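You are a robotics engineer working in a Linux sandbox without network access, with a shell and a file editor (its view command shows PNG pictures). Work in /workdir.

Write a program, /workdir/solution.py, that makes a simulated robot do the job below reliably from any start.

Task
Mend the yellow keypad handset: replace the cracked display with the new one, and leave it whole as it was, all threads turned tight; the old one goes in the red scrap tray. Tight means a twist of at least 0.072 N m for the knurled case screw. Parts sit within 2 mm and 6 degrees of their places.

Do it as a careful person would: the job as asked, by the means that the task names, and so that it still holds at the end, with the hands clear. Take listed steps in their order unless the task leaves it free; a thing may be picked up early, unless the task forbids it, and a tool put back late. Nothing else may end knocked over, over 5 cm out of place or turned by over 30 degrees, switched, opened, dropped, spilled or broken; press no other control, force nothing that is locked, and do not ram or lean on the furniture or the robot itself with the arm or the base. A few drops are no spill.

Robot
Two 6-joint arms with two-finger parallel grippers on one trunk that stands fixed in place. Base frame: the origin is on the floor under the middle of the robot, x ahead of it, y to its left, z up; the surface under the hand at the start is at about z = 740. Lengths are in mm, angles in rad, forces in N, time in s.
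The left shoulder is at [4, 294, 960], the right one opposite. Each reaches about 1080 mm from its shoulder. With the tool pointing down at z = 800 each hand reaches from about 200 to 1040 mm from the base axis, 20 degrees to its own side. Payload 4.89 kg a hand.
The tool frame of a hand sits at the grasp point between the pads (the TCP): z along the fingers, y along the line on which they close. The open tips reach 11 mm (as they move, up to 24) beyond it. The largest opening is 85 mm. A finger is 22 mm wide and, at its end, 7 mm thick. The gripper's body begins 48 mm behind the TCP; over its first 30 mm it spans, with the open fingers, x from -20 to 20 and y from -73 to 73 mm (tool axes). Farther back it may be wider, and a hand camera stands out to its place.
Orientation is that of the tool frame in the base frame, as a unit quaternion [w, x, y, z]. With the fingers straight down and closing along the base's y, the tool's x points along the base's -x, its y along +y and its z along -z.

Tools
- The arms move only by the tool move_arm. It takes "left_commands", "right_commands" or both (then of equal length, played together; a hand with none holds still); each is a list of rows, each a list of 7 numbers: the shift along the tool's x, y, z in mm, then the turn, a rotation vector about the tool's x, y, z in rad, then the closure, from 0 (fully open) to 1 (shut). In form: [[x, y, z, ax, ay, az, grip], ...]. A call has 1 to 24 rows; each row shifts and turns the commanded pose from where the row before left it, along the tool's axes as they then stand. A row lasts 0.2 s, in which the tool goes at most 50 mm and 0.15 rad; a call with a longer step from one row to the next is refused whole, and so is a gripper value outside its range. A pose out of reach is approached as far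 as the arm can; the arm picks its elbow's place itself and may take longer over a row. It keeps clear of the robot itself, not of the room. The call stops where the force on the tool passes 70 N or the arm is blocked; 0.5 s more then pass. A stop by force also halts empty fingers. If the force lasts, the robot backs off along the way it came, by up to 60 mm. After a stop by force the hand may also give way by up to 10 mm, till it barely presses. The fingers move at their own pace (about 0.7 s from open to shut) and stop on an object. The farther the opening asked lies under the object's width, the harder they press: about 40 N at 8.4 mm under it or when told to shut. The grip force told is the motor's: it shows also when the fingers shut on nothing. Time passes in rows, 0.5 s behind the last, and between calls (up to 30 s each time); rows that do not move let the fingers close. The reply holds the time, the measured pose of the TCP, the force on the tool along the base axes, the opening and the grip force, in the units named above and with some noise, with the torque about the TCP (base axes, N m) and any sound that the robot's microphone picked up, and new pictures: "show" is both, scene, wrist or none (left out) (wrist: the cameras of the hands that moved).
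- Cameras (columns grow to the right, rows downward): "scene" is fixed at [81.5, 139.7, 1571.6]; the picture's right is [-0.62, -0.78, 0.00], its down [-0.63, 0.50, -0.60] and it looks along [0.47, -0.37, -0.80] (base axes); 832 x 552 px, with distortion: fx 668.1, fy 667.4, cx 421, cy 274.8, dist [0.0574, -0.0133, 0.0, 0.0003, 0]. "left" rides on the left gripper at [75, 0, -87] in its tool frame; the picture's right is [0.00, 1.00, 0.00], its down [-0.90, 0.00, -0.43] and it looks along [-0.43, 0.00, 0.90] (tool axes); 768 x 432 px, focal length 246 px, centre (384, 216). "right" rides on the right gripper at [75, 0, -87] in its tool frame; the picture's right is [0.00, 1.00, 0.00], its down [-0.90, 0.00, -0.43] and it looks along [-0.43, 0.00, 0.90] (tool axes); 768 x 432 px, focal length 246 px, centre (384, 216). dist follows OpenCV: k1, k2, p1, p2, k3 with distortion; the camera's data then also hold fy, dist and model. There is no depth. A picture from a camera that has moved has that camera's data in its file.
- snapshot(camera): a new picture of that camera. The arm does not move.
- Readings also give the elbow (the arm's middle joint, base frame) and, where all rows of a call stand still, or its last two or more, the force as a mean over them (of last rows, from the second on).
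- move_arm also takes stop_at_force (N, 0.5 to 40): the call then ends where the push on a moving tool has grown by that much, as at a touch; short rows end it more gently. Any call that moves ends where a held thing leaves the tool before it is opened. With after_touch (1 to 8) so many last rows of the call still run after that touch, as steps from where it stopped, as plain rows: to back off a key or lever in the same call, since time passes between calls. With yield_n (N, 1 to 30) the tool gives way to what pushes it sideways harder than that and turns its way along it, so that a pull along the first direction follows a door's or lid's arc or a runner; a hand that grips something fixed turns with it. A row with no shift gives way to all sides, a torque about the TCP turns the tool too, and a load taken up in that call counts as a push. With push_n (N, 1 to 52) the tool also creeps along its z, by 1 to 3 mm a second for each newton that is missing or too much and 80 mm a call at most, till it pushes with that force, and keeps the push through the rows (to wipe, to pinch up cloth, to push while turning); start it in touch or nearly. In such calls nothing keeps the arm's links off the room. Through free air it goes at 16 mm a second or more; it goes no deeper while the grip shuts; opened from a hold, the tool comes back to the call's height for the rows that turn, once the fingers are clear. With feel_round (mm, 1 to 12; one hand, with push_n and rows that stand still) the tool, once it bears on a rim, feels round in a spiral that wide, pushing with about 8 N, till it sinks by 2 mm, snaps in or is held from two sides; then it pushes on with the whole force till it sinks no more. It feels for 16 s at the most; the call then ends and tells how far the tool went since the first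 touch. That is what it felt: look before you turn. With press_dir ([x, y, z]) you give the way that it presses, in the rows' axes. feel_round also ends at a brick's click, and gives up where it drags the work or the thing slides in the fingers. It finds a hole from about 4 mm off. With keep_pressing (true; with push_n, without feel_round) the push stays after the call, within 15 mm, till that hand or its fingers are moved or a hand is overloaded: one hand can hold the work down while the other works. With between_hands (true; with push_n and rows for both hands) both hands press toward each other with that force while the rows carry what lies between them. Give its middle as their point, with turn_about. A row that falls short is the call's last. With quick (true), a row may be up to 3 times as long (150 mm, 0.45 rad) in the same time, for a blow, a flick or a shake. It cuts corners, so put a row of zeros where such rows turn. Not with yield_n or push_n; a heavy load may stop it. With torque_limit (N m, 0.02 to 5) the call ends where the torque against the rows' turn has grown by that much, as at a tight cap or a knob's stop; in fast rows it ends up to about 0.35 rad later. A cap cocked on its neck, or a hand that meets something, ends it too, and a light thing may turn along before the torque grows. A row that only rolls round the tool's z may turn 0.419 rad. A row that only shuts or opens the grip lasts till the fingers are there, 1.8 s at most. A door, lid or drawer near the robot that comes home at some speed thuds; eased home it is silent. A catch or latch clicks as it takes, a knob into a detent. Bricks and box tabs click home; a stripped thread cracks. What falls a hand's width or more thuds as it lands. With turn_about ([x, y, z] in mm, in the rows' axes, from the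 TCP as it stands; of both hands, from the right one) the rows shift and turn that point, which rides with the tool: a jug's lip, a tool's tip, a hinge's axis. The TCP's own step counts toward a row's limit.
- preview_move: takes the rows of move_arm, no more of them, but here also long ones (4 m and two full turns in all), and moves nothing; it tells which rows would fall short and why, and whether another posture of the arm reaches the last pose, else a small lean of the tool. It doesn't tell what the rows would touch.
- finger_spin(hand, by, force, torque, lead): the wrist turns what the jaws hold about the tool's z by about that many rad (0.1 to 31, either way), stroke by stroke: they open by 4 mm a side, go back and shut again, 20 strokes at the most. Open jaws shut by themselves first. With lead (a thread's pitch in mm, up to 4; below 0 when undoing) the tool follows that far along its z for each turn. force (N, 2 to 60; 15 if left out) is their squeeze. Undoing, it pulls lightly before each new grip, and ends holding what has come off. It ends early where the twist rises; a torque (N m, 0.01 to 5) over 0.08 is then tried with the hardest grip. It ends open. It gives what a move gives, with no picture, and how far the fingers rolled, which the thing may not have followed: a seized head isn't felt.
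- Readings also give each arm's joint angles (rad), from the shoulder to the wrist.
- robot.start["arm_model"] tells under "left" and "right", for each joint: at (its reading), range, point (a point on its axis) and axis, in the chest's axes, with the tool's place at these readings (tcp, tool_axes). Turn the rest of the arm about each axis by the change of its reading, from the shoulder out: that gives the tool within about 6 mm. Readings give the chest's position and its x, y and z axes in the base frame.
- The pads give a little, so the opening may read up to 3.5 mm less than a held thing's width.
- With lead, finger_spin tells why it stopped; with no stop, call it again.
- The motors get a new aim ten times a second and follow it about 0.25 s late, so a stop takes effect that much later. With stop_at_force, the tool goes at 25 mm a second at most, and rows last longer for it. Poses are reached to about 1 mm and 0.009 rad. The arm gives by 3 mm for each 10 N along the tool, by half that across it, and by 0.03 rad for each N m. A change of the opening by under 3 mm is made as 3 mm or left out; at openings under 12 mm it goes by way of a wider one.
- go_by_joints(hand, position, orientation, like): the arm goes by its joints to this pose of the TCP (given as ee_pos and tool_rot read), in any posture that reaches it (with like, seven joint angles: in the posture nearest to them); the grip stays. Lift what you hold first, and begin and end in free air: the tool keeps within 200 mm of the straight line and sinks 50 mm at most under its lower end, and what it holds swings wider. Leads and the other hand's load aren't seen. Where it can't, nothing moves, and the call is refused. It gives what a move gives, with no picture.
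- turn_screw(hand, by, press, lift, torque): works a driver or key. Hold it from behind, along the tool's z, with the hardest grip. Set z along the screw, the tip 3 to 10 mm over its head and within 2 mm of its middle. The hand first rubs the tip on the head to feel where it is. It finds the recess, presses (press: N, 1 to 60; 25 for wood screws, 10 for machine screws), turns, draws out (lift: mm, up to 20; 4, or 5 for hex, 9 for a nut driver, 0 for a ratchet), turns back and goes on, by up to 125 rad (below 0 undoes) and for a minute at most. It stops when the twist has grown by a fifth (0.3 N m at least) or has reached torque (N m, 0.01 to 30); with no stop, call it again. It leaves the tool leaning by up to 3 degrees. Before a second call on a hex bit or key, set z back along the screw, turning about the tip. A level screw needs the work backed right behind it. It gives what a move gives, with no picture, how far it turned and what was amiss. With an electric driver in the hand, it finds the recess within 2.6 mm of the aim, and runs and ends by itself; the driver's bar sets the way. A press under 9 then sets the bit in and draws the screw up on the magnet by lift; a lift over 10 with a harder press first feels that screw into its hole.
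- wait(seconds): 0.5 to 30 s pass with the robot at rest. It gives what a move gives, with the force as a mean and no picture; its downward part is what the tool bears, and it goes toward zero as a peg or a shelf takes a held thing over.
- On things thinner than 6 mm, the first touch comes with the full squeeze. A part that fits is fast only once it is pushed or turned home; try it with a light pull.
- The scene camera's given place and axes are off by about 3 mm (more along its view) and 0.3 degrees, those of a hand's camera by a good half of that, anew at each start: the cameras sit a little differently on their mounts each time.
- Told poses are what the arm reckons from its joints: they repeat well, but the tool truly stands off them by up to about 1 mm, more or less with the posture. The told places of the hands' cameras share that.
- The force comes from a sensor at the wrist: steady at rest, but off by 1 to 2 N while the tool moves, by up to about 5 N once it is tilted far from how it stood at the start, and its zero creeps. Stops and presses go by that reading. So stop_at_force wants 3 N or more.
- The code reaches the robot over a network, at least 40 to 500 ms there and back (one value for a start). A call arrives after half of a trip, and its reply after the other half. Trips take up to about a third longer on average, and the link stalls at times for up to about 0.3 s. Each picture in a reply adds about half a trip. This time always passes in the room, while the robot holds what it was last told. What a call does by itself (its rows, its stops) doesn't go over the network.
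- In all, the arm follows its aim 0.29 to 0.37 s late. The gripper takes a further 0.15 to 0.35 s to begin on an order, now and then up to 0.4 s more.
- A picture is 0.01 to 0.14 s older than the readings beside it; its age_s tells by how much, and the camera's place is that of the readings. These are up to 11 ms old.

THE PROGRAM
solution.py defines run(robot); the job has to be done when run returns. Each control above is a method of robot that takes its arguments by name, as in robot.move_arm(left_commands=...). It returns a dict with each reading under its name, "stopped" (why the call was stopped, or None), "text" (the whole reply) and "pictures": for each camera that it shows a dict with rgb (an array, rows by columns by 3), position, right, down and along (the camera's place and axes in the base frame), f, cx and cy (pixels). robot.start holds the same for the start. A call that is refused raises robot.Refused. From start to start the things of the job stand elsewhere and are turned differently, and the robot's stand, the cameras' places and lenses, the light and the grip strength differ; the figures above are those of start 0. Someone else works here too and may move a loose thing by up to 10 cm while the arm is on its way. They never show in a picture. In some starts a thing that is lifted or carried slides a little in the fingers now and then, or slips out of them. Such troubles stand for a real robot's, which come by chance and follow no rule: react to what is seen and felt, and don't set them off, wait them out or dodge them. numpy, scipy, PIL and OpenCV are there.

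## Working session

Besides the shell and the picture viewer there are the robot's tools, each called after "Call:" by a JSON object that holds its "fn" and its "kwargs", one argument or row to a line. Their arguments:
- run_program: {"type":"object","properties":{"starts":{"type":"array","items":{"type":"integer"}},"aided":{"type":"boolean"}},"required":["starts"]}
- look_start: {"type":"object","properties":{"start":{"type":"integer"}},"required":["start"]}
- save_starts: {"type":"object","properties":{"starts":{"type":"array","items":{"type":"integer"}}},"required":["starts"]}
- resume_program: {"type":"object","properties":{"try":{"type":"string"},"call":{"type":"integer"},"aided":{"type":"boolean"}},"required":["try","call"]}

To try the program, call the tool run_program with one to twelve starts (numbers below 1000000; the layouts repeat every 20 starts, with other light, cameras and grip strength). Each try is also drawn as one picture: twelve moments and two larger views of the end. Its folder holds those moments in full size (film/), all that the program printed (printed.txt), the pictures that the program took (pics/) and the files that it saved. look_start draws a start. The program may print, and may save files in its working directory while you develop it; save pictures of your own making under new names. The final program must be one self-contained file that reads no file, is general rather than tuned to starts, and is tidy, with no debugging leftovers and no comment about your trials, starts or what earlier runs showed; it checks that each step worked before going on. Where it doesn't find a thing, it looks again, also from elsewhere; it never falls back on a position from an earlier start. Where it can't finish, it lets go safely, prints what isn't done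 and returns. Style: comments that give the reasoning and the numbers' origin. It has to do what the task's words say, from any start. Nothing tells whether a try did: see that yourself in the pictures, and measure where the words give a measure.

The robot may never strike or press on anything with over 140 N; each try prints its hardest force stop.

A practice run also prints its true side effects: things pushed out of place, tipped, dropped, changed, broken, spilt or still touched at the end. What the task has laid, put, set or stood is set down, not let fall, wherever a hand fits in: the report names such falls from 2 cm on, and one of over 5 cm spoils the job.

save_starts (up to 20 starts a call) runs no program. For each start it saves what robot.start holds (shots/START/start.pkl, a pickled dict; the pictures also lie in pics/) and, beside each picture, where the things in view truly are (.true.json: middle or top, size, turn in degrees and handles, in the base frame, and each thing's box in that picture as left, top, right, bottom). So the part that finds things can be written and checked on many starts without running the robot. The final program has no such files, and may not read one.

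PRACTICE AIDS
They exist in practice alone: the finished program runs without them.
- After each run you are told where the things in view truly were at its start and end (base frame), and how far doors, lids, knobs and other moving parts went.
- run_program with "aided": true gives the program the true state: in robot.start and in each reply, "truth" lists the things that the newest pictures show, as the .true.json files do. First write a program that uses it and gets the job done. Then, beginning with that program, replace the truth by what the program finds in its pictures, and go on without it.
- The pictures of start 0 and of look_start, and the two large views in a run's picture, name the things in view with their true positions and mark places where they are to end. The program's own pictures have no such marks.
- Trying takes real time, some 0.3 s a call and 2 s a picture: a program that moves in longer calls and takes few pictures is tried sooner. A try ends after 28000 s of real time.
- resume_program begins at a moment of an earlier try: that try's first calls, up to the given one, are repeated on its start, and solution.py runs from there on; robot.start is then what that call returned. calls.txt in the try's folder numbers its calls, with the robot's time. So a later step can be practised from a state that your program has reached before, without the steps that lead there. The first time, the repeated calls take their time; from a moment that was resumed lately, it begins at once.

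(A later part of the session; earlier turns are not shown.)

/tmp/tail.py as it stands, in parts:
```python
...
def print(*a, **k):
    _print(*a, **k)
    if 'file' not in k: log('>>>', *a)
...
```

```bash
cd /workdir && sed -n 1000,1545p solution.py
```

```text
    def feel_height(self, spot):
        """Touches the spot with shut fingers and returns its height."""
        hand, reach = self.hand, finger_reach(0)
        hand.jaws(0).to(self.above(spot)).to(raised(levelled(spot), reach + 5)).arrive()
        if not hand.lower(11):
            raise Unfinished('the fingers feel nothing where a screw head should be')
        hand.press()
        height = hand.at[2, 3] - reach
        hand.to(self.above(hand.aim))
        return height

    def refresh(self, view, fixture):
        """Measures a fixture anew if enough of it shows. False if it is neither at its place nor near it."""
        return view.in_sight(fixture.edges, fixture.at) < 0.3 or self.recognise(view, fixture, 130)

    # ----------------------------------------------------------------------- carrying parts

    def still_holds(self):
        return self.carried and self.hand.holds(self.carried.span)

    def usual_grip(self, part):
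        return part.seat_grip if apart(part.at, self.handset.at @ part.seat) < 10 else part.grip

    def grasp(self, part, goal, width, clearance):
        """Feels its way down to the goal from that far above it, takes the part and queues a short lift."""
        hand = self.hand
        hand.align(at_height(goal, max(hand.aim[2, 3], goal[2, 3] + clearance))).to(raised(goal, clearance)).go()
        if not hand.land(goal[2, 3]) and hand.at[2, 3] > goal[2, 3] + 1.2:
            raise Mishap('the fingers met something beside it')
        # 8.4 mm under the width gives the full grip.
        hand.jaws(width - 8.5).go()
        if not hand.holds(width):
            raise Mishap('the fingers missed it')
        # The pads have squared the part and centred it between them; only x and z are as the hand landed.
        self.carried, part.span, part.held = part, width, inv(goal) @ part.at
        part.held[[0, 2], 3] = (inv(hand.at) @ part.at)[[0, 2], 3]
        hand.by(6, 3)

    def in_hand(self, view, part):
        """Measures how the part lies in the fingers: it can slide and pitch, but the pads fix the rest."""
        if not self.still_holds():
            raise Mishap('it slipped out')
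        # A screw's outline looks the same at any pitch, and is too small to tell its height.
        now, spread = self.hand.at @ part.held, IN_PADS if part.period else UPRIGHT
        T, share = view.fit(part.edges, now, spread)
        if share < 0.7:
            for dx in (-8, -4, 0, 4, 8):
                for pitch in (-0.16, -0.08, 0, 0.08, 0.16) if part.period else (0,):
                    other, more = view.fit(part.edges, now @ pose((dx, 0, 0), (0, pitch, 0)), spread)
                    if more > share + 0.1:
                        T, share = other, more
        if share > 0.3:
            x, y, z, _, pitch, yaw = twist(inv(now) @ T)
            # A pitch under 0.012 rad is within the scatter of the fit.
            part.held = part.held @ pose((x, y, z), (0, pitch if abs(pitch) > 0.012 else 0, yaw))

    def bring(self, part, base, spot):
        """Carries the part over a spot on a fixture and measures both. Returns the hand's goal there."""
        hand = self.hand
        hand.to(self.above(hand.aim @ part.held, part.carry) @ inv(part.held), 12)
        for _ in range(4):
            before = base.at
            hand.to(self.above(before @ spot, part.carry) @ inv(part.held), 25).arrive()
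            view = hand.look()
            self.in_hand(view, part)
            view.hide(part.edges, hand.at @ part.held)
            if not self.refresh(view, base):
                self.hunt(base)
            if apart(before, base.at) < 5:
                return base.at @ spot @ inv(part.held)
        raise Unfinished(f'the {base.name} is seen at another place each time')

    def put(self, part, base, spot):
        hand = self.hand
        for _ in range(4):
            goal = self.bring(part, base, spot)
            hand.align(at_height(goal, hand.aim[2, 3])).to(raised(goal, part.hover), 12).go()
            hand.lower(part.hover + 3)
            hand.press()
            # Higher than this it rests on something. Low fingers stop on the ribs, with the part between them.
            if hand.at[2, 3] - goal[2, 3] < (1.0 + max(RIB - part.tips, 0) if base is self.handset else 2.5):
                break
        self.let_go()

    def let_go(self):
        """Opens the fingers and queues the way up. The part is then to be looked for under them."""
        hand, part = self.hand, self.carried
        if part:
            part.at, self.carried = levelled(hand.at @ part.held), None
        hand.jaws(hand.opening + 11).to(at_height(hand.aim, max(hand.aim[2, 3], self.bench + BODY_TOP + LOOK)), 15)

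    def dab(self, goal, clearance):
        """Comes down on the goal from that far above it, till it touches. Returns the hand's height there."""
        hand = self.hand
        hand.to(at_height(hand.aim, max(hand.aim[2, 3], goal[2, 3] + clearance)))
        hand.to(raised(goal, clearance), 6).go()
        hand.lower(clearance + SCREW_SHANK + 2)
        hand.press()
        return hand.at[2, 3]

    def sits(self, part, base):
        """Looks where the part is, and whether that is its place on the base: its stand, or flat in its seat."""
        place = base.at @ (part.seat if base is self.handset else part.stand)
        part.at = place if apart(part.at, place) < 3 else part.at
        view = self.locate(part)
        if base is not self.handset:
            return part.is_stored()
        if apart(part.at, place) > 10:
            return False
        T, _ = view.fit(part.edges, part.at, SEATED)
        view.hide(part.edges, T)
        self.refresh(view, base)
        off = twist(inv(base.at @ part.seat) @ T)
        return np.hypot(*off[:2]) < 1.2 and off[2] < 1.2 and tilt_of(T) < 0.03 and abs(off[5]) < 0.03

    def move(self, part, base):
        """Takes the part to its place on the base, till it is seen to sit right there."""
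        for _ in range(8):
            try:
                self.hand.jaws(part.width + 11)
                if self.sits(part, base):
                    return
                self.grasp(part, part.at @ self.usual_grip(part), part.width, 8)
                self.put(part, base, part.seat if base is self.handset else part.stand)
            except Mishap as mishap:
                self.rescue(part, mishap)
                if base is part.store and part.is_stored():
                    return
        raise Unfinished(f'the {part.name} would not go to its place')

    # ----------------------------------------------------------------------- parts that have fallen

    def ground(self, points, part):
        """The height of whatever stands under each of the points, apart from that part."""
        heights = np.full(points.shape[:-1], self.bench)
        for thing in self.fixtures + self.parts:
            local = apply(inv(levelled(thing.at)), points)
            for x, y, top, length, width in thing.boxes if thing is not part else ():
                inside = (np.abs(local[..., 0] - x) < length / 2) & (np.abs(local[..., 1] - y) < width / 2)
                heights = np.where(inside, np.maximum(heights, thing.at[2, 3] + top), heights)
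        return heights

    def inspect(self, part, place, yaw):
        """Looks round the place from three sides. Returns the part's likeliest pose there, and how well it fits."""
        hand, views = self.hand, []
        hand.jaws(85).to(self.above(hand.aim))
        for side in (np.pi / 2, -np.pi / 2, 0):
            hand.to(self.lookout(place, side)).arrive()
            views.append(hand.look())
            # Parts that have been put aside are not to be taken for this one.
            for other in self.parts:
                if other is part.twin or other is not part and other.is_stored():
                    views[-1].hide(other.edges, other.at)
        near = flat(*place[:2, 3], self.bench, yaw)
        return part.fallen_pose(views, near, lambda points: self.ground(points, part))

    def seek(self, part):
        """Finds a part however it lies: round where it was last, and else round each of the fixtures."""
        for turn in part.turns:
            yaw, found = yaw_of(part.at) + turn, []
            for place in [thing.at for thing in (part, *self.fixtures)]:
                T, share = self.inspect(part, place, yaw)
                # What shows off to one side is measured again from close by.
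                found.append(self.inspect(part, T, yaw) if share > 0.45 and apart(T, place) > 25 else (T, share))
                if found[-1][1] > 0.75:
                    break
            T, share = best_of(found)
            if share > 0.65:
                part.at = T
                return
        raise Unfinished(f'the {part.name} is not to be found')

    def take_up(self, part, tried):
        """Takes a part as it lies, by the best grip that is clear of everything and unlike those tried."""
        hand, options = self.hand, []
        for goal, width, handicap in part.grips(self.usual_grip(part)):
            points, wrist = apply(goal, hand_outline(width)), apply(goal, WRIST)
            rise = max(np.max(self.ground(points, part) - points[:, 2]), 0)
            has_room = rise < part.slack and wrist[0] < self.far_limit and wrist[1] > hand.right_limit
            # Turned by more than 2.25 rad, the wrist would reach its end on the way to some places.
            if has_room and abs(yaw_of(goal)) < 2.25:
                # Grips within 12 mm and 0.4 rad of each other fail alike.
                alike = sum(np.linalg.norm(twist(inv(other) @ goal) * (1, 1, 1, 30, 30, 30)) < 12 for other in tried)
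                options.append((handicap + rise + 3 * alike, raised(goal, rise), width))
        # From this height the fingers clear a cover that leans, whichever way they lean themselves.
        hand.to(self.above(hand.aim, 70)).go()
        for _, goal, width in sorted(options, key=lambda option: option[0]):
            if hand.reaches(goal):
                tried.append(goal)
                hand.jaws(width + 11)
                return self.grasp(part, goal, width, 25)
        raise Unfinished(f'the fingers cannot get at the {part.name}')

    def stand_up(self, screw):
        """Sets down a screw that is held anyhow: into the block if it can, or else more upright than it was."""
        hand, pitch, lean = self.hand, laying_pitch(screw.held), np.arctan2(*screw.held[[0, 2], 2])
        # The hand has to lean sideways, as the robot is close behind it. At the block it leans away from
        # the wall; on the board the screw's head goes to the left, so that the next grip does.
        if enters_hole(screw.held):
            base, spot = self.block, screw.stand @ flat(0, 0, 0, np.copysign(np.pi / 2, pitch) * (abs(pitch) > 0.1))
        else:
            base, spot = self.board, flat(*CLEARING, np.copysign(np.pi / 2, lean))
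        hand.to(self.above(hand.aim, LOOK + 4), 12).to(self.above(base.at @ spot, LOOK + 4), 25).go()
        if base is self.block:
            screw.held = pose(screw.held[:3, 3]) @ pitched(lean)
            self.enter_block(screw, spot)
        else:
            head = pose((screw.held @ HEAD_MIDDLE)[:3, 3])
            self.dab(raised(base.at @ spot, 8) @ pitched(pitch) @ inv(head), 12)

    def is_seated(self, part):
        """Whether a part that has fallen is in its seat after all."""
        seat, fallen = self.handset.at @ part.seat, part.at
        if part not in self.screws:
            return np.linalg.norm(twist(inv(seat) @ fallen) * (1, 1, 1, 60, 60, 15)) < 4
        # A screw that its thread holds must not be pulled at, however far it is in.
        if apart(fallen, seat) < 5 and (self.stands(part, THREAD) or self.stands(part, 0)):
            return True
        part.at = fallen
        return False

    def rescue(self, part, mishap):
        """After a mishap, finds the part and brings it to its stand, unless it has fallen into its seat."""
        tried = []
        for _ in range(10):
            if mishap:
                print(f'{part.name}: {mishap}')
            try:
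                # Fingers that have just lost a part need a moment to show it.
                self.hand.rest(3).go()
                if self.still_holds():
                    if part in self.screws:
                        self.stand_up(part)
                    else:
                        self.dab(self.bring(part, part.store, part.stand), 13)
                    self.hand.ease()
                self.let_go()
                self.seek(part)
                if part.is_stored() or self.is_seated(part):
                    return
                self.take_up(part, tried)
                mishap = None
            except Mishap as another:
                mishap = another
        raise Unfinished(f'the {part.name} cannot be picked up')

    # ----------------------------------------------------------------------- screws

    def over_hole(self, screw, tips):
        """The hand's pose on the screw's axis, with the fingertips that far above the cover."""
        z = self.handset.at[2, 3] + COVER_TOP + tips + finger_reach(screw.width)
        return flat(*screw.at[:2, 3], z, yaw_of(self.hand.aim))

    def visit(self, screw):
        """Goes over the screw's hole in the handset and measures where that is."""
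        for _ in range(4):
            screw.at = self.handset.at @ screw.seat
            self.hand.jaws(STROKE_GAP).to(self.above(screw.at @ ACROSS)).arrive()
            view, before = self.look(), screw.at
            if not self.refresh(view, self.handset):
                self.hunt(self.handset)
            screw.at = self.handset.at @ screw.seat
            if apart(screw.at, before) < 5:
                return view
        raise Unfinished('the handset is seen at another place each time')

    def stands(self, screw, height):
        """Looks whether the screw stands upright in its hole, that far above its seat, and notes its axis."""
        T, share = self.visit(screw).fit(HEAD_EDGES, raised(screw.at, height), UPRIGHT)
        if share < 0.55 or apart(T, screw.at) > 1.5:
            return False
        screw.at = T
        return True

    def unscrew(self, screw):
        """Turns the screw out in strokes of nearly a full turn, and ends holding it."""
        hand = self.hand
        self.visit(screw)
        hand.roll(WRIST_LIMIT - hand.wrist).to(self.over_hole(screw, 1.3), 5).rest(3).go()
        zero = hand.force[2]
        for stroke in range(1, 11):
            hand.jaws(0).roll(-WRIST_LIMIT - hand.wrist).go()
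            if not hand.holds(screw.width):
                raise Unfinished(f'the fingers do not find the {screw.name}')
            # The thread is 3 mm long at 0.5 mm a turn. While it holds, a pull lifts the handset's 2 N.
            if stroke >= 6:
                hand.by(4, 2).rest(3).go()
                if hand.force[2] - zero > -1.1:
                    self.carried, screw.held = screw, inv(screw.grip)
                    return
                hand.by(-4, 2)
            # The fingers follow the head up, so that it can be set down on its underside later.
            hand.jaws(STROKE_GAP).to(self.over_hole(screw, min(1.3 + 0.55 * stroke, 4.5)))
            hand.roll(WRIST_LIMIT - hand.wrist).go()
        raise Unfinished(f'the {screw.name} does not come out')

    def skirt(self, screw):
        """Queues a way round the cover's windows, out of which a screw that slips could not be fetched."""
        hand, side = self.hand, np.sign((inv(self.handset.at) @ self.block.at)[1, 3])
        beside = self.handset.at @ screw.seat @ flat(0, 70 * side, 0)
        height = screw.carry - screw.held[2, 3]
        hand.to(self.above(hand.aim, height), 12)
        # The wrist may be wound up to its end, and the arm's swing would wind it 0.15 rad further.
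        hand.to(self.above(flat(*beside[:3, 3], yaw_of(hand.aim) + np.copysign(0.25, hand.wrist)), height), 25)

    def enter_block(self, screw, spot):
        """Puts the held screw's tip into the block's hole at the spot. False if it does not find the hole."""
        block, gripped = self.block, screw.held
        self.bring(screw, block, spot)
        # A picture cannot tell a slide downward from one sideways; a touch beside the hole can.
        beside = raised(block.at @ spot, SCREW_SHANK) @ flat(0, 7, 0)
        surface = self.dab(beside @ inv(gripped), 5)
        seen, screw.held = screw.held, inv(at_height(beside @ inv(gripped), surface)) @ beside
        if max(np.linalg.norm((other - gripped)[:3, 3]) for other in (seen, screw.held)) > 1.4:
            self.bring(screw, block, spot)
        # The hole takes a tip that is 0.5 mm off. A screw that has tipped in the pads points along them.
        along = [(sign * dx, 0) for dx in (1.6, 2.4, 3.2) for sign in (1, -1)]
        for dx, dy in [(0, 0), (0.8, 0), (-0.8, 0), (0, 0.8), (0, -0.8), *along]:
            goal = at_height(block.at @ spot @ flat(dx, dy, 0) @ inv(screw.held), surface)
            if self.dab(goal, 3) < surface - 1.5:
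                return True
        return False

    def take_out(self, screw):
        """Turns the screw out and stands it in its hole in the block."""
        for _ in range(3):
            try:
                self.unscrew(screw)
                self.skirt(screw)
                if not self.enter_block(screw, screw.stand):
                    raise Mishap('it does not find its hole in the block')
                self.hand.ease()
                self.let_go()
                if self.sits(screw, self.block):
                    return
                raise Mishap('it does not stand in the block')
            except Mishap as mishap:
                self.rescue(screw, mishap)
                if screw.is_stored():
                    return
                # It has fallen back, and the thread has taken it again by some unknown amount.
                self.tighten(screw, 29)
        raise Unfinished(f'the {screw.name} does not get into the block')

    def take_screw(self, screw):
        """Grips the screw crosswise first, which centres it between the pads in both directions."""
        hand = self.hand
        hand.jaws(STROKE_GAP)
        # The block is loose, and takes the screws along if it is moved.
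        self.locate(self.block)
        screw.at = self.block.at @ screw.stand
        self.locate(screw)
        goal = levelled(screw.at) @ screw.grip
        hand.to(raised(goal, 8)).roll(np.pi / 2).go()
        if hand.lower(8, 2.7):
            raise Mishap('the fingers met something beside it')
        hand.jaws(0).jaws(STROKE_GAP).roll(-np.pi / 2).jaws(0).go()
        if not hand.holds(screw.width):
            raise Mishap('the fingers missed it')
        self.carried, screw.held = screw, flat(0, 0, screw.at[2, 3] - hand.at[2, 3])
        hand.by(8, 4)

    def insert(self, screw):
        """Lets the held screw slide from the pads into its hole, with its tip 3 mm over the hole's mouth.

        If it were still gripped when the thread takes it, it would jerk the light handset into line,
        and the loose parts inside would jump their ribs.
        """
        goal = self.bring(screw, self.handset, raised(screw.seat, SCREW_SHANK + 3) @ ACROSS)
        if np.hypot(*screw.held[:2, 3]) > 0.9:
            raise Mishap('it has slid in the fingers')
        self.hand.settle(goal)
        self.let_go()

    def tighten(self, screw, slack):
        """Turns the screw in till it is tight, the first slack rad of that in long strokes."""
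        hand = self.hand
        idle, twists = [], []
        turned = twisted = 0.0
        while turned < slack + 19 and twisted < TIGHT:
            if not idle or hand.wrist > WRIST_LIMIT - 0.3:
                hand.jaws(STROKE_GAP).roll(-WRIST_LIMIT - hand.wrist).to(self.over_hole(screw, 2.5), 5).rest().go()
                idle.append(hand.torque)
                # The fingers go down 1.2 mm, more than a stroke takes, so they never pull on the thread.
                hand.jaws(0).by(-1.2)
            # Near the end the twist is read after each short turn, at once, as it fades when the fingers
            # rest. They slip at 0.12 N m, which spares the thread.
            step = min(max(slack - turned, 0.35), WRIST_LIMIT - hand.wrist)
            hand.roll(step).go()
            turned += step
            if not hand.holds(screw.width):
                raise Unfinished(f'the fingers lost the {screw.name}')
            twists.append(hand.torque)
            twisted = np.sum(twists[-4:]) / 4 - np.mean(idle)
        hand.jaws(STROKE_GAP).to(self.above(hand.aim), 10)
        print(f'{screw.name}: twist {twisted:.3f} N m after {turned:.1f} rad')
        if twisted < TIGHT:
            raise Unfinished(f'the {screw.name} does not get tight')

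    def fasten(self, screw):
        for _ in range(5):
            try:
                if apart(screw.at, self.handset.at @ screw.seat) > 6:
                    self.take_screw(screw)
                    self.skirt(screw)
                    self.insert(screw)
                if not self.stands(screw, THREAD):
                    raise Mishap('it does not stand in its hole')
                # The head seats after 30 rad or more.
                return self.tighten(screw, 29)
            except Mishap as mishap:
                self.rescue(screw, mishap)
        raise Unfinished(f'the {screw.name} would not go into its hole')

    def is_home(self, screw):
        """Feels whether the head is as low as it was before the repair."""
        head = self.handset.at @ screw.seat @ flat(0, 0, SCREW_HEAD) @ ACROSS
        proud = self.feel_height(head) - head[2, 3]
        print(f'{screw.name}: head {proud:+.1f} mm against before')
        return proud < 1.0

    def lies_right(self):
        """Looks down into the closed handset: is the cover flat, and the display still between its ribs?"""
        hand, handset = self.hand, self.handset
        # This puts the camera over the window's upper end, from where it sees under the lower edge.
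        hand.to(self.above(handset.at @ flat(48, -70, 0) @ ACROSS)).arrive()
        view = self.look()
        T, _ = view.fit(COVER_EDGES, handset.at, SEATED)

        def orange(ys):
            strips = [[(x, y, 4) for y in ys] for x in np.arange(1.0, 4.1, 0.5)]
            return np.mean(view.sample(view.rgb, view.project(apply(T, strips))) @ ORANGE, 1)

        # A seated display's tab is hidden by the retainer; it shows once the display is 1 mm out.
        tab = orange(np.arange(-7, 8)) - orange([-15, -14, -13, -12, 12, 13, 14, 15])
        return tilt_of(T) < 0.012 and tab.max() < 0.05

    # ----------------------------------------------------------------------- the steps

    def find_handset(self):
        Hand(self.robot, 'left').to(flat(450, 300, 1060)).arrive()
        for _ in range(3):
            self.survey([self.handset], BENCH + BODY_TOP, (600, -240))   # the middle of the right hand's reach
            try:
                return self.gauge()
            except Mishap as mishap:
                print(f'handset: {mishap}')
        raise Unfinished('the handset cannot be measured')

    def find_fixtures(self):
        # The camera looks forward, so the hand stays a little short of the handset.
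        self.survey([self.board, self.block, self.tray], self.bench, self.handset.at[:2, 3] - (70, 0))
        self.new.at = self.board.at @ self.new.stand
        # Beyond the things of the job stand a leaflet and a wall, of which the wrist has to stay clear.
        self.far_limit = self.handset.at[0, 3] + 150
        self.hand.right_limit = min(self.tray.at[1, 3], self.block.at[1, 3]) - 25

    def take_out_screws(self):
        for screw in self.screws:
            self.take_out(screw)

    def open_case(self):
        self.move(self.cover, self.board)
        self.handset.edges = SHELL_EDGES
        self.move(self.retainer, self.board)
        self.handset.edges = BODY_EDGES

    def scrap_old_display(self):
        self.move(self.old, self.tray)

    def fit_new_display(self):
        self.new.at = self.board.at @ self.new.stand
        self.move(self.new, self.handset)

    def fit_retainer(self):
        self.handset.edges = SHELL_EDGES
        self.move(self.retainer, self.handset)
        # Keypad and earpiece have ridden on the retainer, so they are moved only if they have shifted on it.
        for rider in (self.keypad, self.earpiece):
            rider.at = self.handset.at @ rider.seat
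            self.move(rider, self.handset)

    def fit_cover(self):
        self.move(self.cover, self.handset)
        self.handset.edges = COVER_EDGES

    def fasten_screws(self):
        reworked = count = 0
        while count < len(self.screws):
            screw, count = self.screws[count], count + 1
            self.fasten(screw)
            if not (self.is_home(screw) and self.lies_right()):
                if reworked == 2:
                    raise Unfinished('the handset does not close as it did before')
                self.rework(self.screws[:count])
                reworked, count = reworked + 1, 0
        # The second screw may have drawn the cover down a little further under the first.
        self.stands(self.screws[0], 0)
        self.tighten(self.screws[0], 0)

    def rework(self, screws):
        """Opens the handset again and puts everything in it back into its seat."""
        print('something is out of its seat: the handset is opened again')
        for screw in screws:
            self.take_out(screw)
        self.open_case()
        self.move(self.new, self.handset)
        self.fit_retainer()
        self.fit_cover()

    def steps(self):
        return [('find and measure the handset', self.find_handset),
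                ('find spares board, screw block and scrap tray', self.find_fixtures),
                ('take out the case screws', self.take_out_screws),
                ('lift off cover and retainer', self.open_case),
                ('put the cracked display in the scrap tray', self.scrap_old_display),
                ('fit the new display', self.fit_new_display),
                ('put back retainer, keypad and earpiece', self.fit_retainer),
                ('put back the cover', self.fit_cover),
                ('turn the case screws tight', self.fasten_screws)]

    def withdraw(self):
        """Sets down whatever is still held, and takes the hand up and clear."""
        hand, part = self.hand, self.carried
        hand.go()
        if self.still_holds():
            hand.lower((hand.at @ part.held)[2, 3] - self.bench + 3, 2.5)
        self.let_go()
        hand.to(at_height(hand.aim, max(hand.aim[2, 3], self.bench + 200))).arrive()


def run(robot):
    job = Job(robot)
    steps = job.steps()
    # Whatever stops the job, the hand has to let go safely afterwards.
    try:
        while steps:
            steps[0][1]()
            print('done:', steps.pop(0)[0])
    except Exception as trouble:
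        print(f'stopped: {trouble}. Not done: ' + '; '.join(name for name, _ in steps))
    try:
        job.withdraw()
    except (Unfinished, Mishap, robot.Refused) as trouble:
        print(f'the hand could not be taken clear: {trouble}')
```

```bash
cd /workdir && sed -n 150,170p runs/059_start104/calls.txt | cut -c1-250; ls runs/059_start104/pics | grep png | tr '\n' ' '; cat runs/059_start104/printed.txt; sed -n 326,345p runs/059_start104/debug.txt | grep truth; grep -n "truth" runs/059_start104/debug.txt | sed -n 1,200p | awk -F: '$1>305 && $1<360' | cut -c1-500
```

```text
150 336.0 s move_arm
151 339.7 s move_arm
152 344.3 s move_arm
153 344.5 s snapshot
154 346.0 s move_arm
155 347.5 s move_arm
156 348.9 s move_arm
157 350.4 s move_arm
158 351.8 s move_arm
159 353.3 s move_arm
160 354.7 s move_arm
161 356.2 s move_arm
162 357.6 s move_arm
163 359.9 s move_arm
164 360.0 s snapshot
165 361.6 s move_arm
166 366.5 s move_arm
167 366.6 s snapshot
168 369.6 s move_arm
169 369.7 s snapshot
170 371.9 s move_arm
000_left.png 000_right.png 000_scene.png 004_right.png 007_right.png 009_right.png 012_right.png 020_right.png 023_right.png 045_right.png 055_right.png 058_right.png 079_right.png 089_right.png 091_right.png 098_right.png 104_right.png 106_right.png 113_right.png 119_right.png 121_right.png 127_right.png 132_right.png 134_right.png 140_right.png 146_right.png 148_right.png 155_right.png 160_right.png 162_right.png 164_right.png 167_right.png 172_right.png 178_right.png 180_right.png 182_right.png 188_right.png 199_right.png 203_right.png 205_right.png 207_right.png 209_right.png 211_right.png 213_right.png 228_right.png 230_right.png 232_right.png 245_right.png 247_right.png 249_right.png 260_right.png 269_right.png 271_right.png 273_right.png 275_right.png 277_right.png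 283_right.png 287_right.png 315_right.png 317_right.png 320_right.png 325_right.png 334_right.png 361_right.png 363_right.png done: find and measure the handset
done: find spares board, screw block and scrap tray
done: take out the case screws
done: lift off cover and retainer
done: put the cracked display in the scrap tray
done: fit the new display
done: put back retainer, keypad and earpiece
done: put back the cover
lower screw: it does not stand in its hole
lower screw: twist 0.102 N m after 32.5 rad
lower screw: head -0.0 mm against before
upper screw: twist 0.119 N m after 32.2 rad
upper screw: head -0.1 mm against before
lower screw: twist 0.100 N m after 1.4 rad
done: turn the case screws tight
311:      truth: new display 655,-210,764 y0 t0; lay retainer 635,-210,765 y0 t0; keypad 607,-210,771 y0 t0; iece capsule 682,-210,769 y0 t0;  front cover 635,-210,768 y0 t0; d case screw 574,-209,788 y-38 t0; d case screw 535,-340,753 y53 t0; cked display 676,-390,746 y0 t0; handset body 635,-210,762 y0 t0; screw block 535,-360,746 y0 t0; d scrap tray 675,-390,751 y0 t0; spares board 603,-1,749 y-7 t0
```

```bash
cd /workdir && grep -n "PIC" runs/059_start104/debug.txt | awk '{print $1}' | tr '\n' ' '; cat runs/059_start104/pics/167_right.json | head -c 800
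```

```text
4:#3 10:#5 13:#7 16:#9 33:#15 45:#17 62:#32 74:#40 78:#42 95:#57 107:#65 113:#67 122:#73 132:#78 137:#80 146:#86 157:#91 164:#93 178:#98 188:#103 195:#105 203:#110 212:#115 222:#117 231:#123 241:#128 249:#130 258:#132 274:#134 282:#139 290:#144 299:#146 303:#148 310:#153 325:#164 332:#167 334:#169 336:#171 339:#173 341:#175 343:#177 359:#190 362:#192 365:#194 381:#206 384:#208 387:#210 401:#220 413:#228 416:#230 419:#232 423:#234 427:#236 434:#241 442:#245 474:#271 479:#273 483:#275 490:#280 503:#289 534:#314 539:#316 {"position": [589.2, 51.9, 899.6], "right": [0.1311, 0.9913, 0.0003], "down": [0.8943, -0.1184, 0.4315], "along": [0.4277, -0.0563, -0.9021], "f": 245.5, "cx": 384.0, "cy": 216.0, "age_s": 0.044}
```

```bash
cd /workdir && python -c "
import cv2,numpy as np
a=[cv2.imread(f'runs/059_start104/pics/{n}_right.png') for n in (188,199,203,207)]
cv2.imwrite('/tmp/v104.png',np.vstack([np.hstack(a[:2]),np.hstack(a[2:])]))"; sed -n 343,400p runs/059_start104/debug.txt | cut -c1-200
```

```text
#177 PIC look<inspect<_insp<seek<rescue
   inspect lower screw [ 512.8  -120.23  747.49   -0.05   -3.14   -0.  ] tilt 3.1415921748936135 0.8812297526774304
#178 t=386.8 take_up<rescue<fasten<fasten_screws n=1 [512.40 -120.10 831.60 | 0 -4 -2] F=[0.2, 0.3, 0.2] Tz=-0.01 w=85.0 ff=0.1 q7=0.339 
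   options 30
#179 PREVIEW 'every row is in reach'
   take_up [ 508.59 -120.1   766.97   -0.01   -0.45   -0.03] 14 [ -4.68  -0.   -19.37  -0.    -2.69   0.  ]
#180 t=390.0 grasp<take_up<rescue<fasten n=8 [508.40 -120.40 791.90 | -8 -448 -30] F=[1.6, -0.5, -0.5] Tz=0.04 w=24.5 ff=0.1 q7=0.415 
#181 t=392.8 lower<land<grasp<take_up n=10 [508.20 -120.30 767.00 | -8 -448 -30] F=[1.5, -0.9, 0.6] Tz=0.06 w=24.5 ff=0.1 q7=0.415 
#182 t=394.3 grasp<take_up<rescue<fasten n=1 [508.20 -120.30 767.00 | -8 -448 -30] F=[1.23, -0.84, 0.59] Tz=0.06 w=13.6 ff=23.7 q7=0.415 
#183 t=396.3 rescue<fasten<fasten_screws n=6 [508.40 -120.50 772.80 | -8 -448 -30] F=[1.14, -0.93, -0.18] Tz=0.06 w=13.6 ff=24.3 q7=0.415 
#184 t=400.2 stand_up<rescue<fasten<fasten_screws n=15 [552.70 5.70 815.30 | -0 2 -1702] F=[-0.2, -0.5, 0.1] Tz=0.01 w=13.6 ff=23.5 q7=2.206 
#185 t=402.9 dab<stand_up<rescue<fasten n=9 [550.30 -16.70 774.80 | 738 650 -1584] F=[-3.6, -2.3, 1.7] Tz=-0.36 w=13.6 ff=24.2 q7=2.033 
#186 t=405.0 lower<dab<stand_up<rescue n=14 [550.30 -16.30 769.00 | 738 652 -1583] F=[-3.4, -1.8, 1.9] Tz=-0.36 w=13.6 ff=24.0 q7=2.033 ['stopped in row 7 (right hand): the force on the tool changed b
#187 t=406.5 press<dab<stand_up<rescue n=3 [550.20 -16.40 769.00 | 741 653 -1581] F=[-3.85, -1.84, 3.71] Tz=-0.36 w=13.6 ff=23.4 q7=2.032 
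#188 t=413.8 inspect<_insp<seek n=24 [552.00 1.10 811.60 | 2 7 1574] F=[-0.2, -0.1, 0.0] Tz=0.0 w=85.0 ff=0.0 q7=-1.073 
#189 t=414.8 inspect<_insp<seek n=1 [552.20 1.10 811.80 | 2 4 1571] F=[-0.3, -0.17, -0.09] Tz=0.0 w=85.0 ff=0.0 q7=-1.072 
#190 PIC look<inspect<_insp<seek<rescue
      truth: new display 655,-210,764 y0 t0; lay retainer 635,-210,765 y0 t0; keypad 607,-210,771 y0 t0;  front cover 635,-210,768 y0 t0; d case screw 553,0,752 y262 t90; d case screw 535,-340,753 y53
#191 t=417.9 inspect<_insp<seek n=10 [552.10 1.10 811.70 | 2 -2 -1572] F=[-0.3, -0.2, 0.2] Tz=0.01 w=85.0 ff=0.0 q7=2.072 
#192 PIC look<inspect<_insp<seek<rescue
      truth: new display 655,-210,764 y0 t0; lay retainer 635,-210,765 y0 t0; keypad 607,-210,771 y0 t0;  front cover 635,-210,768 y0 t0; d case screw 553,0,752 y262 t90; d case screw 535,-340,753 y53
#193 t=420.2 inspect<_insp<seek n=6 [552.00 1.10 811.70 | 4 2 -2] F=[0.4, -0.5, 0.2] Tz=0.0 w=85.0 ff=0.0 q7=0.499 
#194 PIC look<inspect<_insp<seek<rescue
      truth: new display 655,-210,764 y0 t0; lay retainer 635,-210,765 y0 t0; keypad 607,-210,771 y0 t0;  front cover 635,-210,768 y0 t0; d case screw 553,0,752 y262 t90; d case screw 535,-340,753 y53
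   inspect lower screw [552.71  -1.05 751.9   -1.1    1.28   1.1 ] tilt 1.5707981319594304 0.9176845923813266
#195 t=424.0 take_up<rescue<fasten<fasten_screws n=1 [552.00 1.10 831.70 | 4 0 -2] F=[0.1, 0.0, 0.6] Tz=0.0 w=85.0 ff=0.2 q7=0.501 
   options 24
#196 PREVIEW 'every row is in reach'
   take_up [554.7   11.97 771.97  -0.32   0.37   1.39] 14 [ -3.13   0.   -23.8    0.     1.12  -0.  ]
#197 t=427.8 grasp<take_up<rescue<fasten n=11 [554.30 12.40 797.20 | -318 373 1398] F=[1.5, 0.5, -1.5] Tz=-0.07 w=24.8 ff=0.1 q7=-0.745 
#198 t=430.7 lower<land<grasp<take_up n=10 [554.30 12.00 772.20 | -316 371 1399] F=[1.5, 1.0, -1.0] Tz=-0.05 w=24.8 ff=0.1 q7=-0.745 
#199 t=432.4 grasp<take_up<rescue<fasten n=1 [554.30 12.10 772.20 | -316 373 1394] F=[1.61, 1.2, -1.17] Tz=-0.05 w=13.6 ff=23.1 q7=-0.742 
#200 t=434.4 rescue<fasten<fasten_screws n=6 [554.40 12.30 777.50 | -316 373 1394] F=[1.46, 0.97, -1.55] Tz=-0.06 w=13.6 ff=22.7 q7=-0.742 
#201 t=436.3 stand_up<rescue<fasten<fasten_screws n=5 [552.80 5.50 816.10 | 0 -2 1436] F=[-0.1, 0.8, 0.2] Tz=0.01 w=13.6 ff=22.6 q7=-0.932 
#202 t=438.5 dab<stand_up<rescue<fasten n=7 [552.10 -0.80 786.50 | 202 -228 1431] F=[-1.5, -1.1, 0.8] Tz=-0.06 w=13.6 ff=22.4 q7=-1.019 
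#203 t=441.4 lower<dab<stand_up<rescue n=14 [552.40 -0.80 773.90 | 202 -228 1431] F=[-0.6, -0.4, 1.7] Tz=-0.03 w=13.6 ff=22.8 q7=-1.019 ['stopped in row 11 (right hand): the force on the tool changed 
#204 t=442.9 press<dab<stand_up<rescue n=3 [552.40 -0.80 773.90 | 202 -228 1431] F=[-1.25, -0.65, 3.46] Tz=-0.02 w=13.6 ff=22.7 q7=-1.019 
#205 t=447.5 inspect<_insp<seek n=13 [552.90 2.50 811.70 | 2 2 1574] F=[0.0, -0.5, 0.6] Tz=0.01 w=84.7 ff=0.0 q7=-1.073 
#206 PIC look<inspect<_insp<seek<rescue
      truth: new display 655,-210,764 y0 t0; lay retainer 635,-210,765 y0 t0; keypad 607,-210,771 y0 t0;  front cover 635,-210,768 y0 t0; d case screw 553,3,750 y211 t48; d case screw 535,-340,753 y53
#207 t=450.6 inspect<_insp<seek n=10 [552.80 2.50 811.70 | 0 -0 -1568] F=[0.1, -0.3, -0.2] Tz=0.01 w=84.7 ff=0.1 q7=2.07 
#208 PIC look<inspect<_insp<seek<rescue
      truth: new display 655,-210,764 y0 t0; lay retainer 635,-210,765 y0 t0; keypad 607,-210,771 y0 t0;  front cover 635,-210,768 y0 t0; d case screw 553,3,750 y211 t48; d case screw 535,-340,753 y53
#209 t=453.0 inspect<_insp<seek n=6 [552.70 2.50 811.70 | 0 -2 0] F=[-0.3, 0.1, 0.1] Tz=0.0 w=84.7 ff=0.0 q7=0.501 
#210 PIC look<inspect<_insp<seek<rescue
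      truth: new display 655,-210,764 y0 t0; lay retainer 635,-210,765 y0 t0; keypad 607,-210,771 y0 t0;  front cover 635,-210,768 y0 t0; d case screw 553,3,750 y211 t48; d case screw 535,-340,753 y53
   inspect lower screw [553.09   2.5  749.58  -0.62   0.68   1.38] tilt 0.8399757356828286 0.9589520098934553
#211 t=457.2 take_up<rescue<fasten<fasten_screws n=1 [552.50 2.50 831.80 | 0 -2 0] F=[0.0, 0.4, -0.5] Tz=0.01 w=84.7 ff=0.1 q7=0.503 
   options 16
#212 PREVIEW 'every row is in reach'
   take_up [554.29  14.7  771.97  -0.37  -0.34  -1.64] 14 [  1.3    0.   -25.49   0.61   0.    -3.08]
#213 t=461.2 grasp<take_up<rescue<fasten n=11 [554.30 14.60 797.40 | -381 -340 -1636] F=[1.7, 1.2, -1.3] Tz=-0.08 w=25.5 ff=0.1 q7=2.358 
#214 t=464.1 lower<land<grasp<take_up n=10 [554.10 15.00 771.90 | -379 -338 -1637] F=[1.5, 0.9, -1.2] Tz=-0.06 w=25.5 ff=0.0 q7=2.358 
#215 t=465.5 grasp<take_up<rescue<fasten n=1 [554.10 15.00 771.90 | -379 -338 -1637] F=[1.43, 0.88, -1.09] Tz=-0.05 w=13.6 ff=25.0 q7=2.358 
#216 t=467.6 rescue<fasten<fasten_screws n=6 [554.20 15.00 778.20 | -379 -338 -1637] F=[1.51, 0.7, -1.65] Tz=-0.09 w=13.6 ff=24.2 q7=2.358 
#217 t=473.2 stand_up<rescue<fasten<fasten_screws n=24 [538.80 -281.40 816.10 | 2 0 1565] F=[-0.7, -0.1, 0.1] Tz=0.01 w=13.6 ff=25.4 q7=-1.557 
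#218 t=474.9 stand_up<rescue<fasten<fasten_screws n=4 [533.90 -380.30 816.00 | 2 0 1565] F=[-0.1, 0.4, -0.2] Tz=0.0 w=13.6 ff=25.1 q7=-1.766 
#219 t=477.0 bring<enter_block<stand_up n=6 [533.80 -372.00 811.50 | -306 306 1542] F=[1.5, 1.0, -1.1] Tz=-0.08 w=13.6 ff=24.9 q7=-1.55 
```

View /tmp/v104.png

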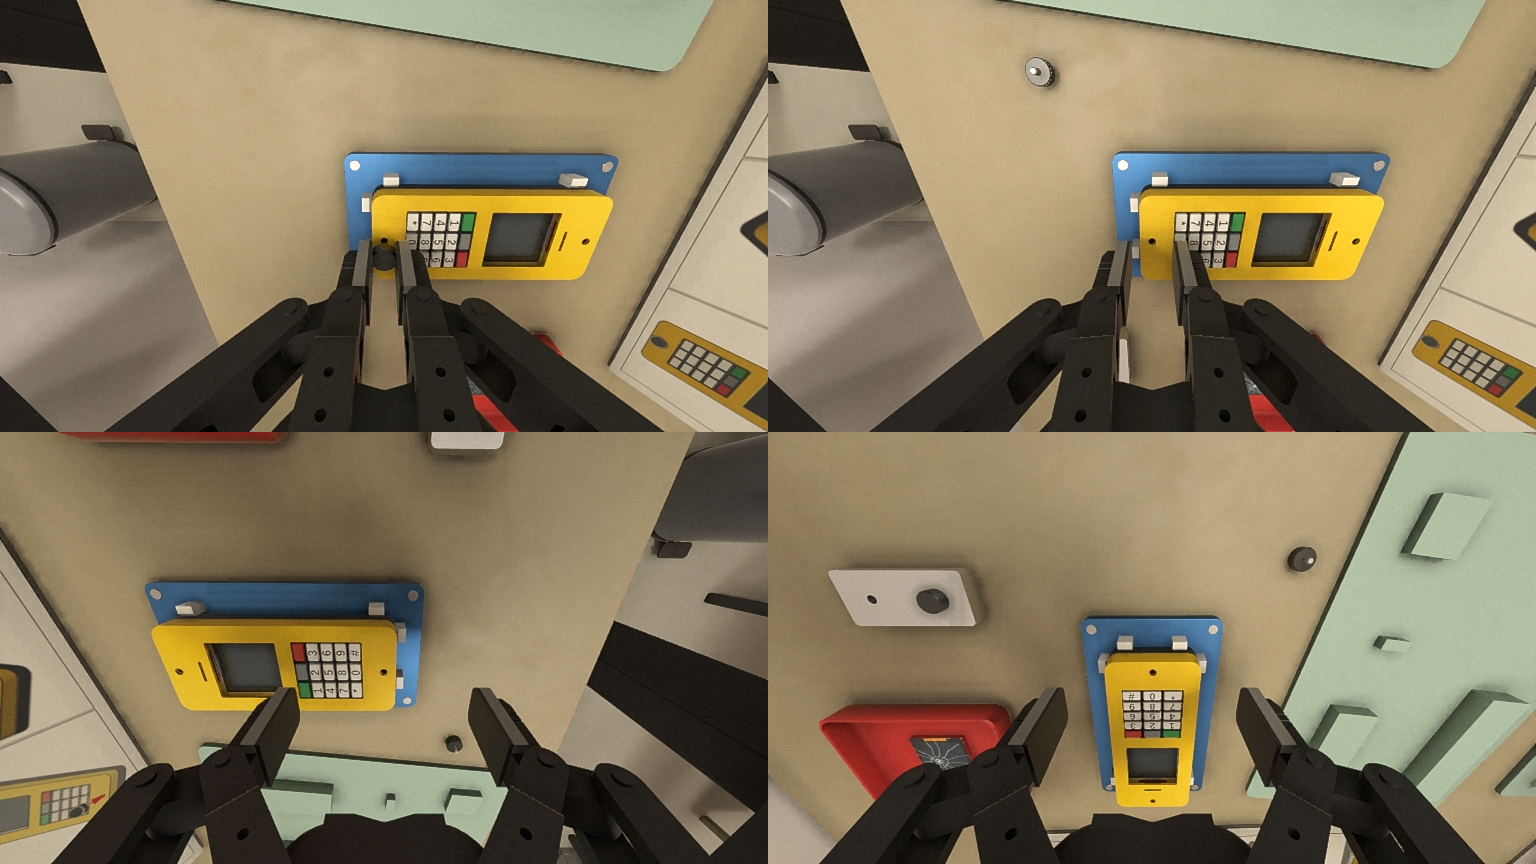

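```bash
cd /workdir && for p in $(ls runs | cut -c1-3 | sort -u | tail -22); do n=$(cat runs/${p}_*/debug.txt 2>/dev/null | grep -c "^   insert"); m=$(cat runs/${p}_*/debug.txt 2>/dev/null | grep -c "does not stand in its hole"); s=$(cat runs/${p}_*/debug.txt 2>/dev/null | grep -c "has slid in the fingers"); echo $p runs=$(ls -d runs/${p}_* | wc -l) inserts=$n misses=$m slid=$s; done; grep -h "IN_PADS\|SCREW_EDGES \['UPRIGHT" runs/059_start104/debug.txt
```

```text
038 runs=1 inserts=0 misses=0 slid=0
039 runs=1 inserts=0 misses=0 slid=0
040 runs=1 inserts=0 misses=0 slid=0
041 runs=1 inserts=0 misses=0 slid=0
042 runs=1 inserts=0 misses=0 slid=0
043 runs=1 inserts=0 misses=0 slid=0
044 runs=1 inserts=0 misses=0 slid=0
045 runs=1 inserts=0 misses=0 slid=0
046 runs=1 inserts=0 misses=1 slid=0
047 runs=12 inserts=0 misses=3 slid=0
048 runs=1 inserts=0 misses=0 slid=0
049 runs=1 inserts=0 misses=0 slid=0
050 runs=1 inserts=0 misses=0 slid=0
051 runs=12 inserts=0 misses=0 slid=0
052 runs=12 inserts=0 misses=0 slid=0
053 runs=1 inserts=0 misses=0 slid=0
054 runs=4 inserts=4 misses=0 slid=0
055 runs=6 inserts=11 misses=0 slid=1
056 runs=4 inserts=8 misses=0 slid=0
057 runs=12 inserts=23 misses=0 slid=1
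058 runs=1 inserts=0 misses=0 slid=0
059 runs=12 inserts=25 misses=1 slid=0
      fit SCREW_EDGES ['UPRIGHT'] [534.59 -380.00 786.59 | 2 0 8] q=1.00 d=[0.69 0.04 -0.00 | -0 0 0]
      fit SCREW_EDGES ['UPRIGHT'] [535.25 -339.51 786.79 | 2 0 -6] q=1.00 d=[0.25 0.04 -0.00 | -0 0 0]
      fit COVER_EDGES ['IN_PADS'] [665.39 40.87 779.59 | 4 -4 -129] q=0.95 d=[0.23 -0.02 0.09 | -0 -0 1]
      fit RETAINER_EDGES ['IN_PADS'] [668.84 -60.62 778.22 | -0 -5 -134] q=0.83 d=[0.19 -0.15 -0.07 | -0 -1 -4]
      fit DISPLAY_EDGES ['IN_PADS'] [676.41 -392.52 778.90 | -4 -5 1] q=1.00 d=[0.08 -0.01 0.06 | -0 -4 -0]
      fit DISPLAY_EDGES ['IN_PADS'] [654.76 -210.13 779.27 | -8 -12 8] q=0.95 d=[-0.04 0.15 0.22 | -0 -10 2]
      fit RETAINER_EDGES ['IN_PADS'] [634.35 -210.07 778.82 | -3 3 -5] q=0.90 d=[-0.67 0.05 0.06 | 1 3 1]
      fit COVER_EDGES ['IN_PADS'] [634.67 -209.77 779.06 | 1 2 -1] q=0.91 d=[-0.35 0.03 0.38 | 1 0 1]
      fit SCREW_EDGES ['UPRIGHT'] [574.15 -209.54 786.95 | 2 4 -1568] q=0.92 d=[0.05 0.09 -0.00 | -0 0 0]
      fit SCREW_EDGES ['UPRIGHT'] [533.74 -380.24 787.28 | -1 -1 1564] q=0.85 d=[0.04 0.03 -0.00 | -0 -0 0]
      fit SCREW_EDGES ['UPRIGHT'] [573.77 -210.22 786.55 | -2 -2 -1568] q=0.96 d=[0.05 0.17 -0.00 | -0 0 0]
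      fit SCREW_EDGES ['UPRIGHT'] [695.39 -209.82 786.85 | -2 2 -1568] q=0.92 d=[-0.08 0.26 -0.00 | -0 0 0]
```

```bash
cd /workdir && python - <<'E'
import glob,re
rows=[]
for f in sorted(glob.glob('runs/05[0-9]_*/debug.txt')+glob.glob('runs/04[5-9]_*/debug.txt')):
    L=open(f).read().split('\n')
    for i,l in enumerate(L):
        if l.startswith('   insert'):
            n=0;j=i+1
            while j<len(L) and 'settle<' in L[j]: n+=1;j+=1
            st=[x for x in L[j:j+10] if x.startswith('   stands')]
            rows.append((f.split('/')[1],n,l.strip(),st[0].strip() if st else None))
import collections
print(collections.Counter(r[1] for r in rows))
for r in rows:
    if r[3] is None or float(r[3].split()[-1])<0.6 or r[1]>=7: print(r)
print(len(rows))
E
```

```text
Counter({1: 32, 2: 14, 3: 11, 4: 4, 5: 3, 0: 2, 6: 2, 7: 2, 9: 1})
('055_start79', 0, 'insert [  1.08  -0.02 -25.55]', None)
('057_start89', 7, 'insert [ -0.08   0.17 -25.65]', 'stands [-0.1  -0.08  2.8 ] 0.765625')
('057_start91', 0, 'insert [ -1.07   0.11 -25.35]', None)
('059_start104', 9, 'insert [  0.05   0.09 -25.85]', 'stands [-0.71  1.07  2.8 ] 0.15625')
('059_start104', 7, 'insert [ -0.08   0.26 -25.65]', 'stands [-0.44 -0.16  2.8 ] 0.796875')
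71
```

```bash
cd /workdir && sed -n 720,736p solution.py; grep -n -i "truth\|debug\|log(\|open(\|pickle\|start [0-9]\|trial\|earlier\|run [0-9]" solution.py; awk 'length>120' solution.py | wc -l; cp solution.py final_060.py
```

```text
# 20 degrees, the fingers (22 mm wide) get one corner down into that gap and stay clear of the ribs.
CORNER_GRIP = flat(20.2, 0, 0.5) @ pitched(np.radians(20)) @ flat(-11, 0, finger_reach(44))
# A finger that pinches a rib lifts the whole handset. Beside the retainer, x = -43 to -13 is free of ribs.
GAP_GRIP = flat(-28, 0, 1.6 + finger_reach(50))
CLEARING = (-50, 0, 5)        # the free middle of the spares board


class Thing:
    """Something that is known by its edges; `at` is the pose in which it was last seen."""

    def __init__(self, name, edges, boxes, period=2 * np.pi, proof=0.6):
        self.name, self.edges, self.boxes = name, edges, boxes
        self.period = period          # the turn after which it looks the same
        self.proof = proof            # share of its edges that must fit at a new place; more for plain shapes
        self.at = None
        self.twin = None              # another thing that looks like it

455:            gx, gy = np.gradient(cv2.GaussianBlur(np.log(light + 0.1), (0, 0), 1.5))
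639:        trial = copy.copy(self)
640:        trial.rows = []
641:        trial.to(at_height(goal, self.aim[2, 3]), 500).to(goal, 500)
642:        return 'fall short' not in self.robot.preview_move(**{f'{self.side}_commands': trial.rows[:24]})['text']
0
```

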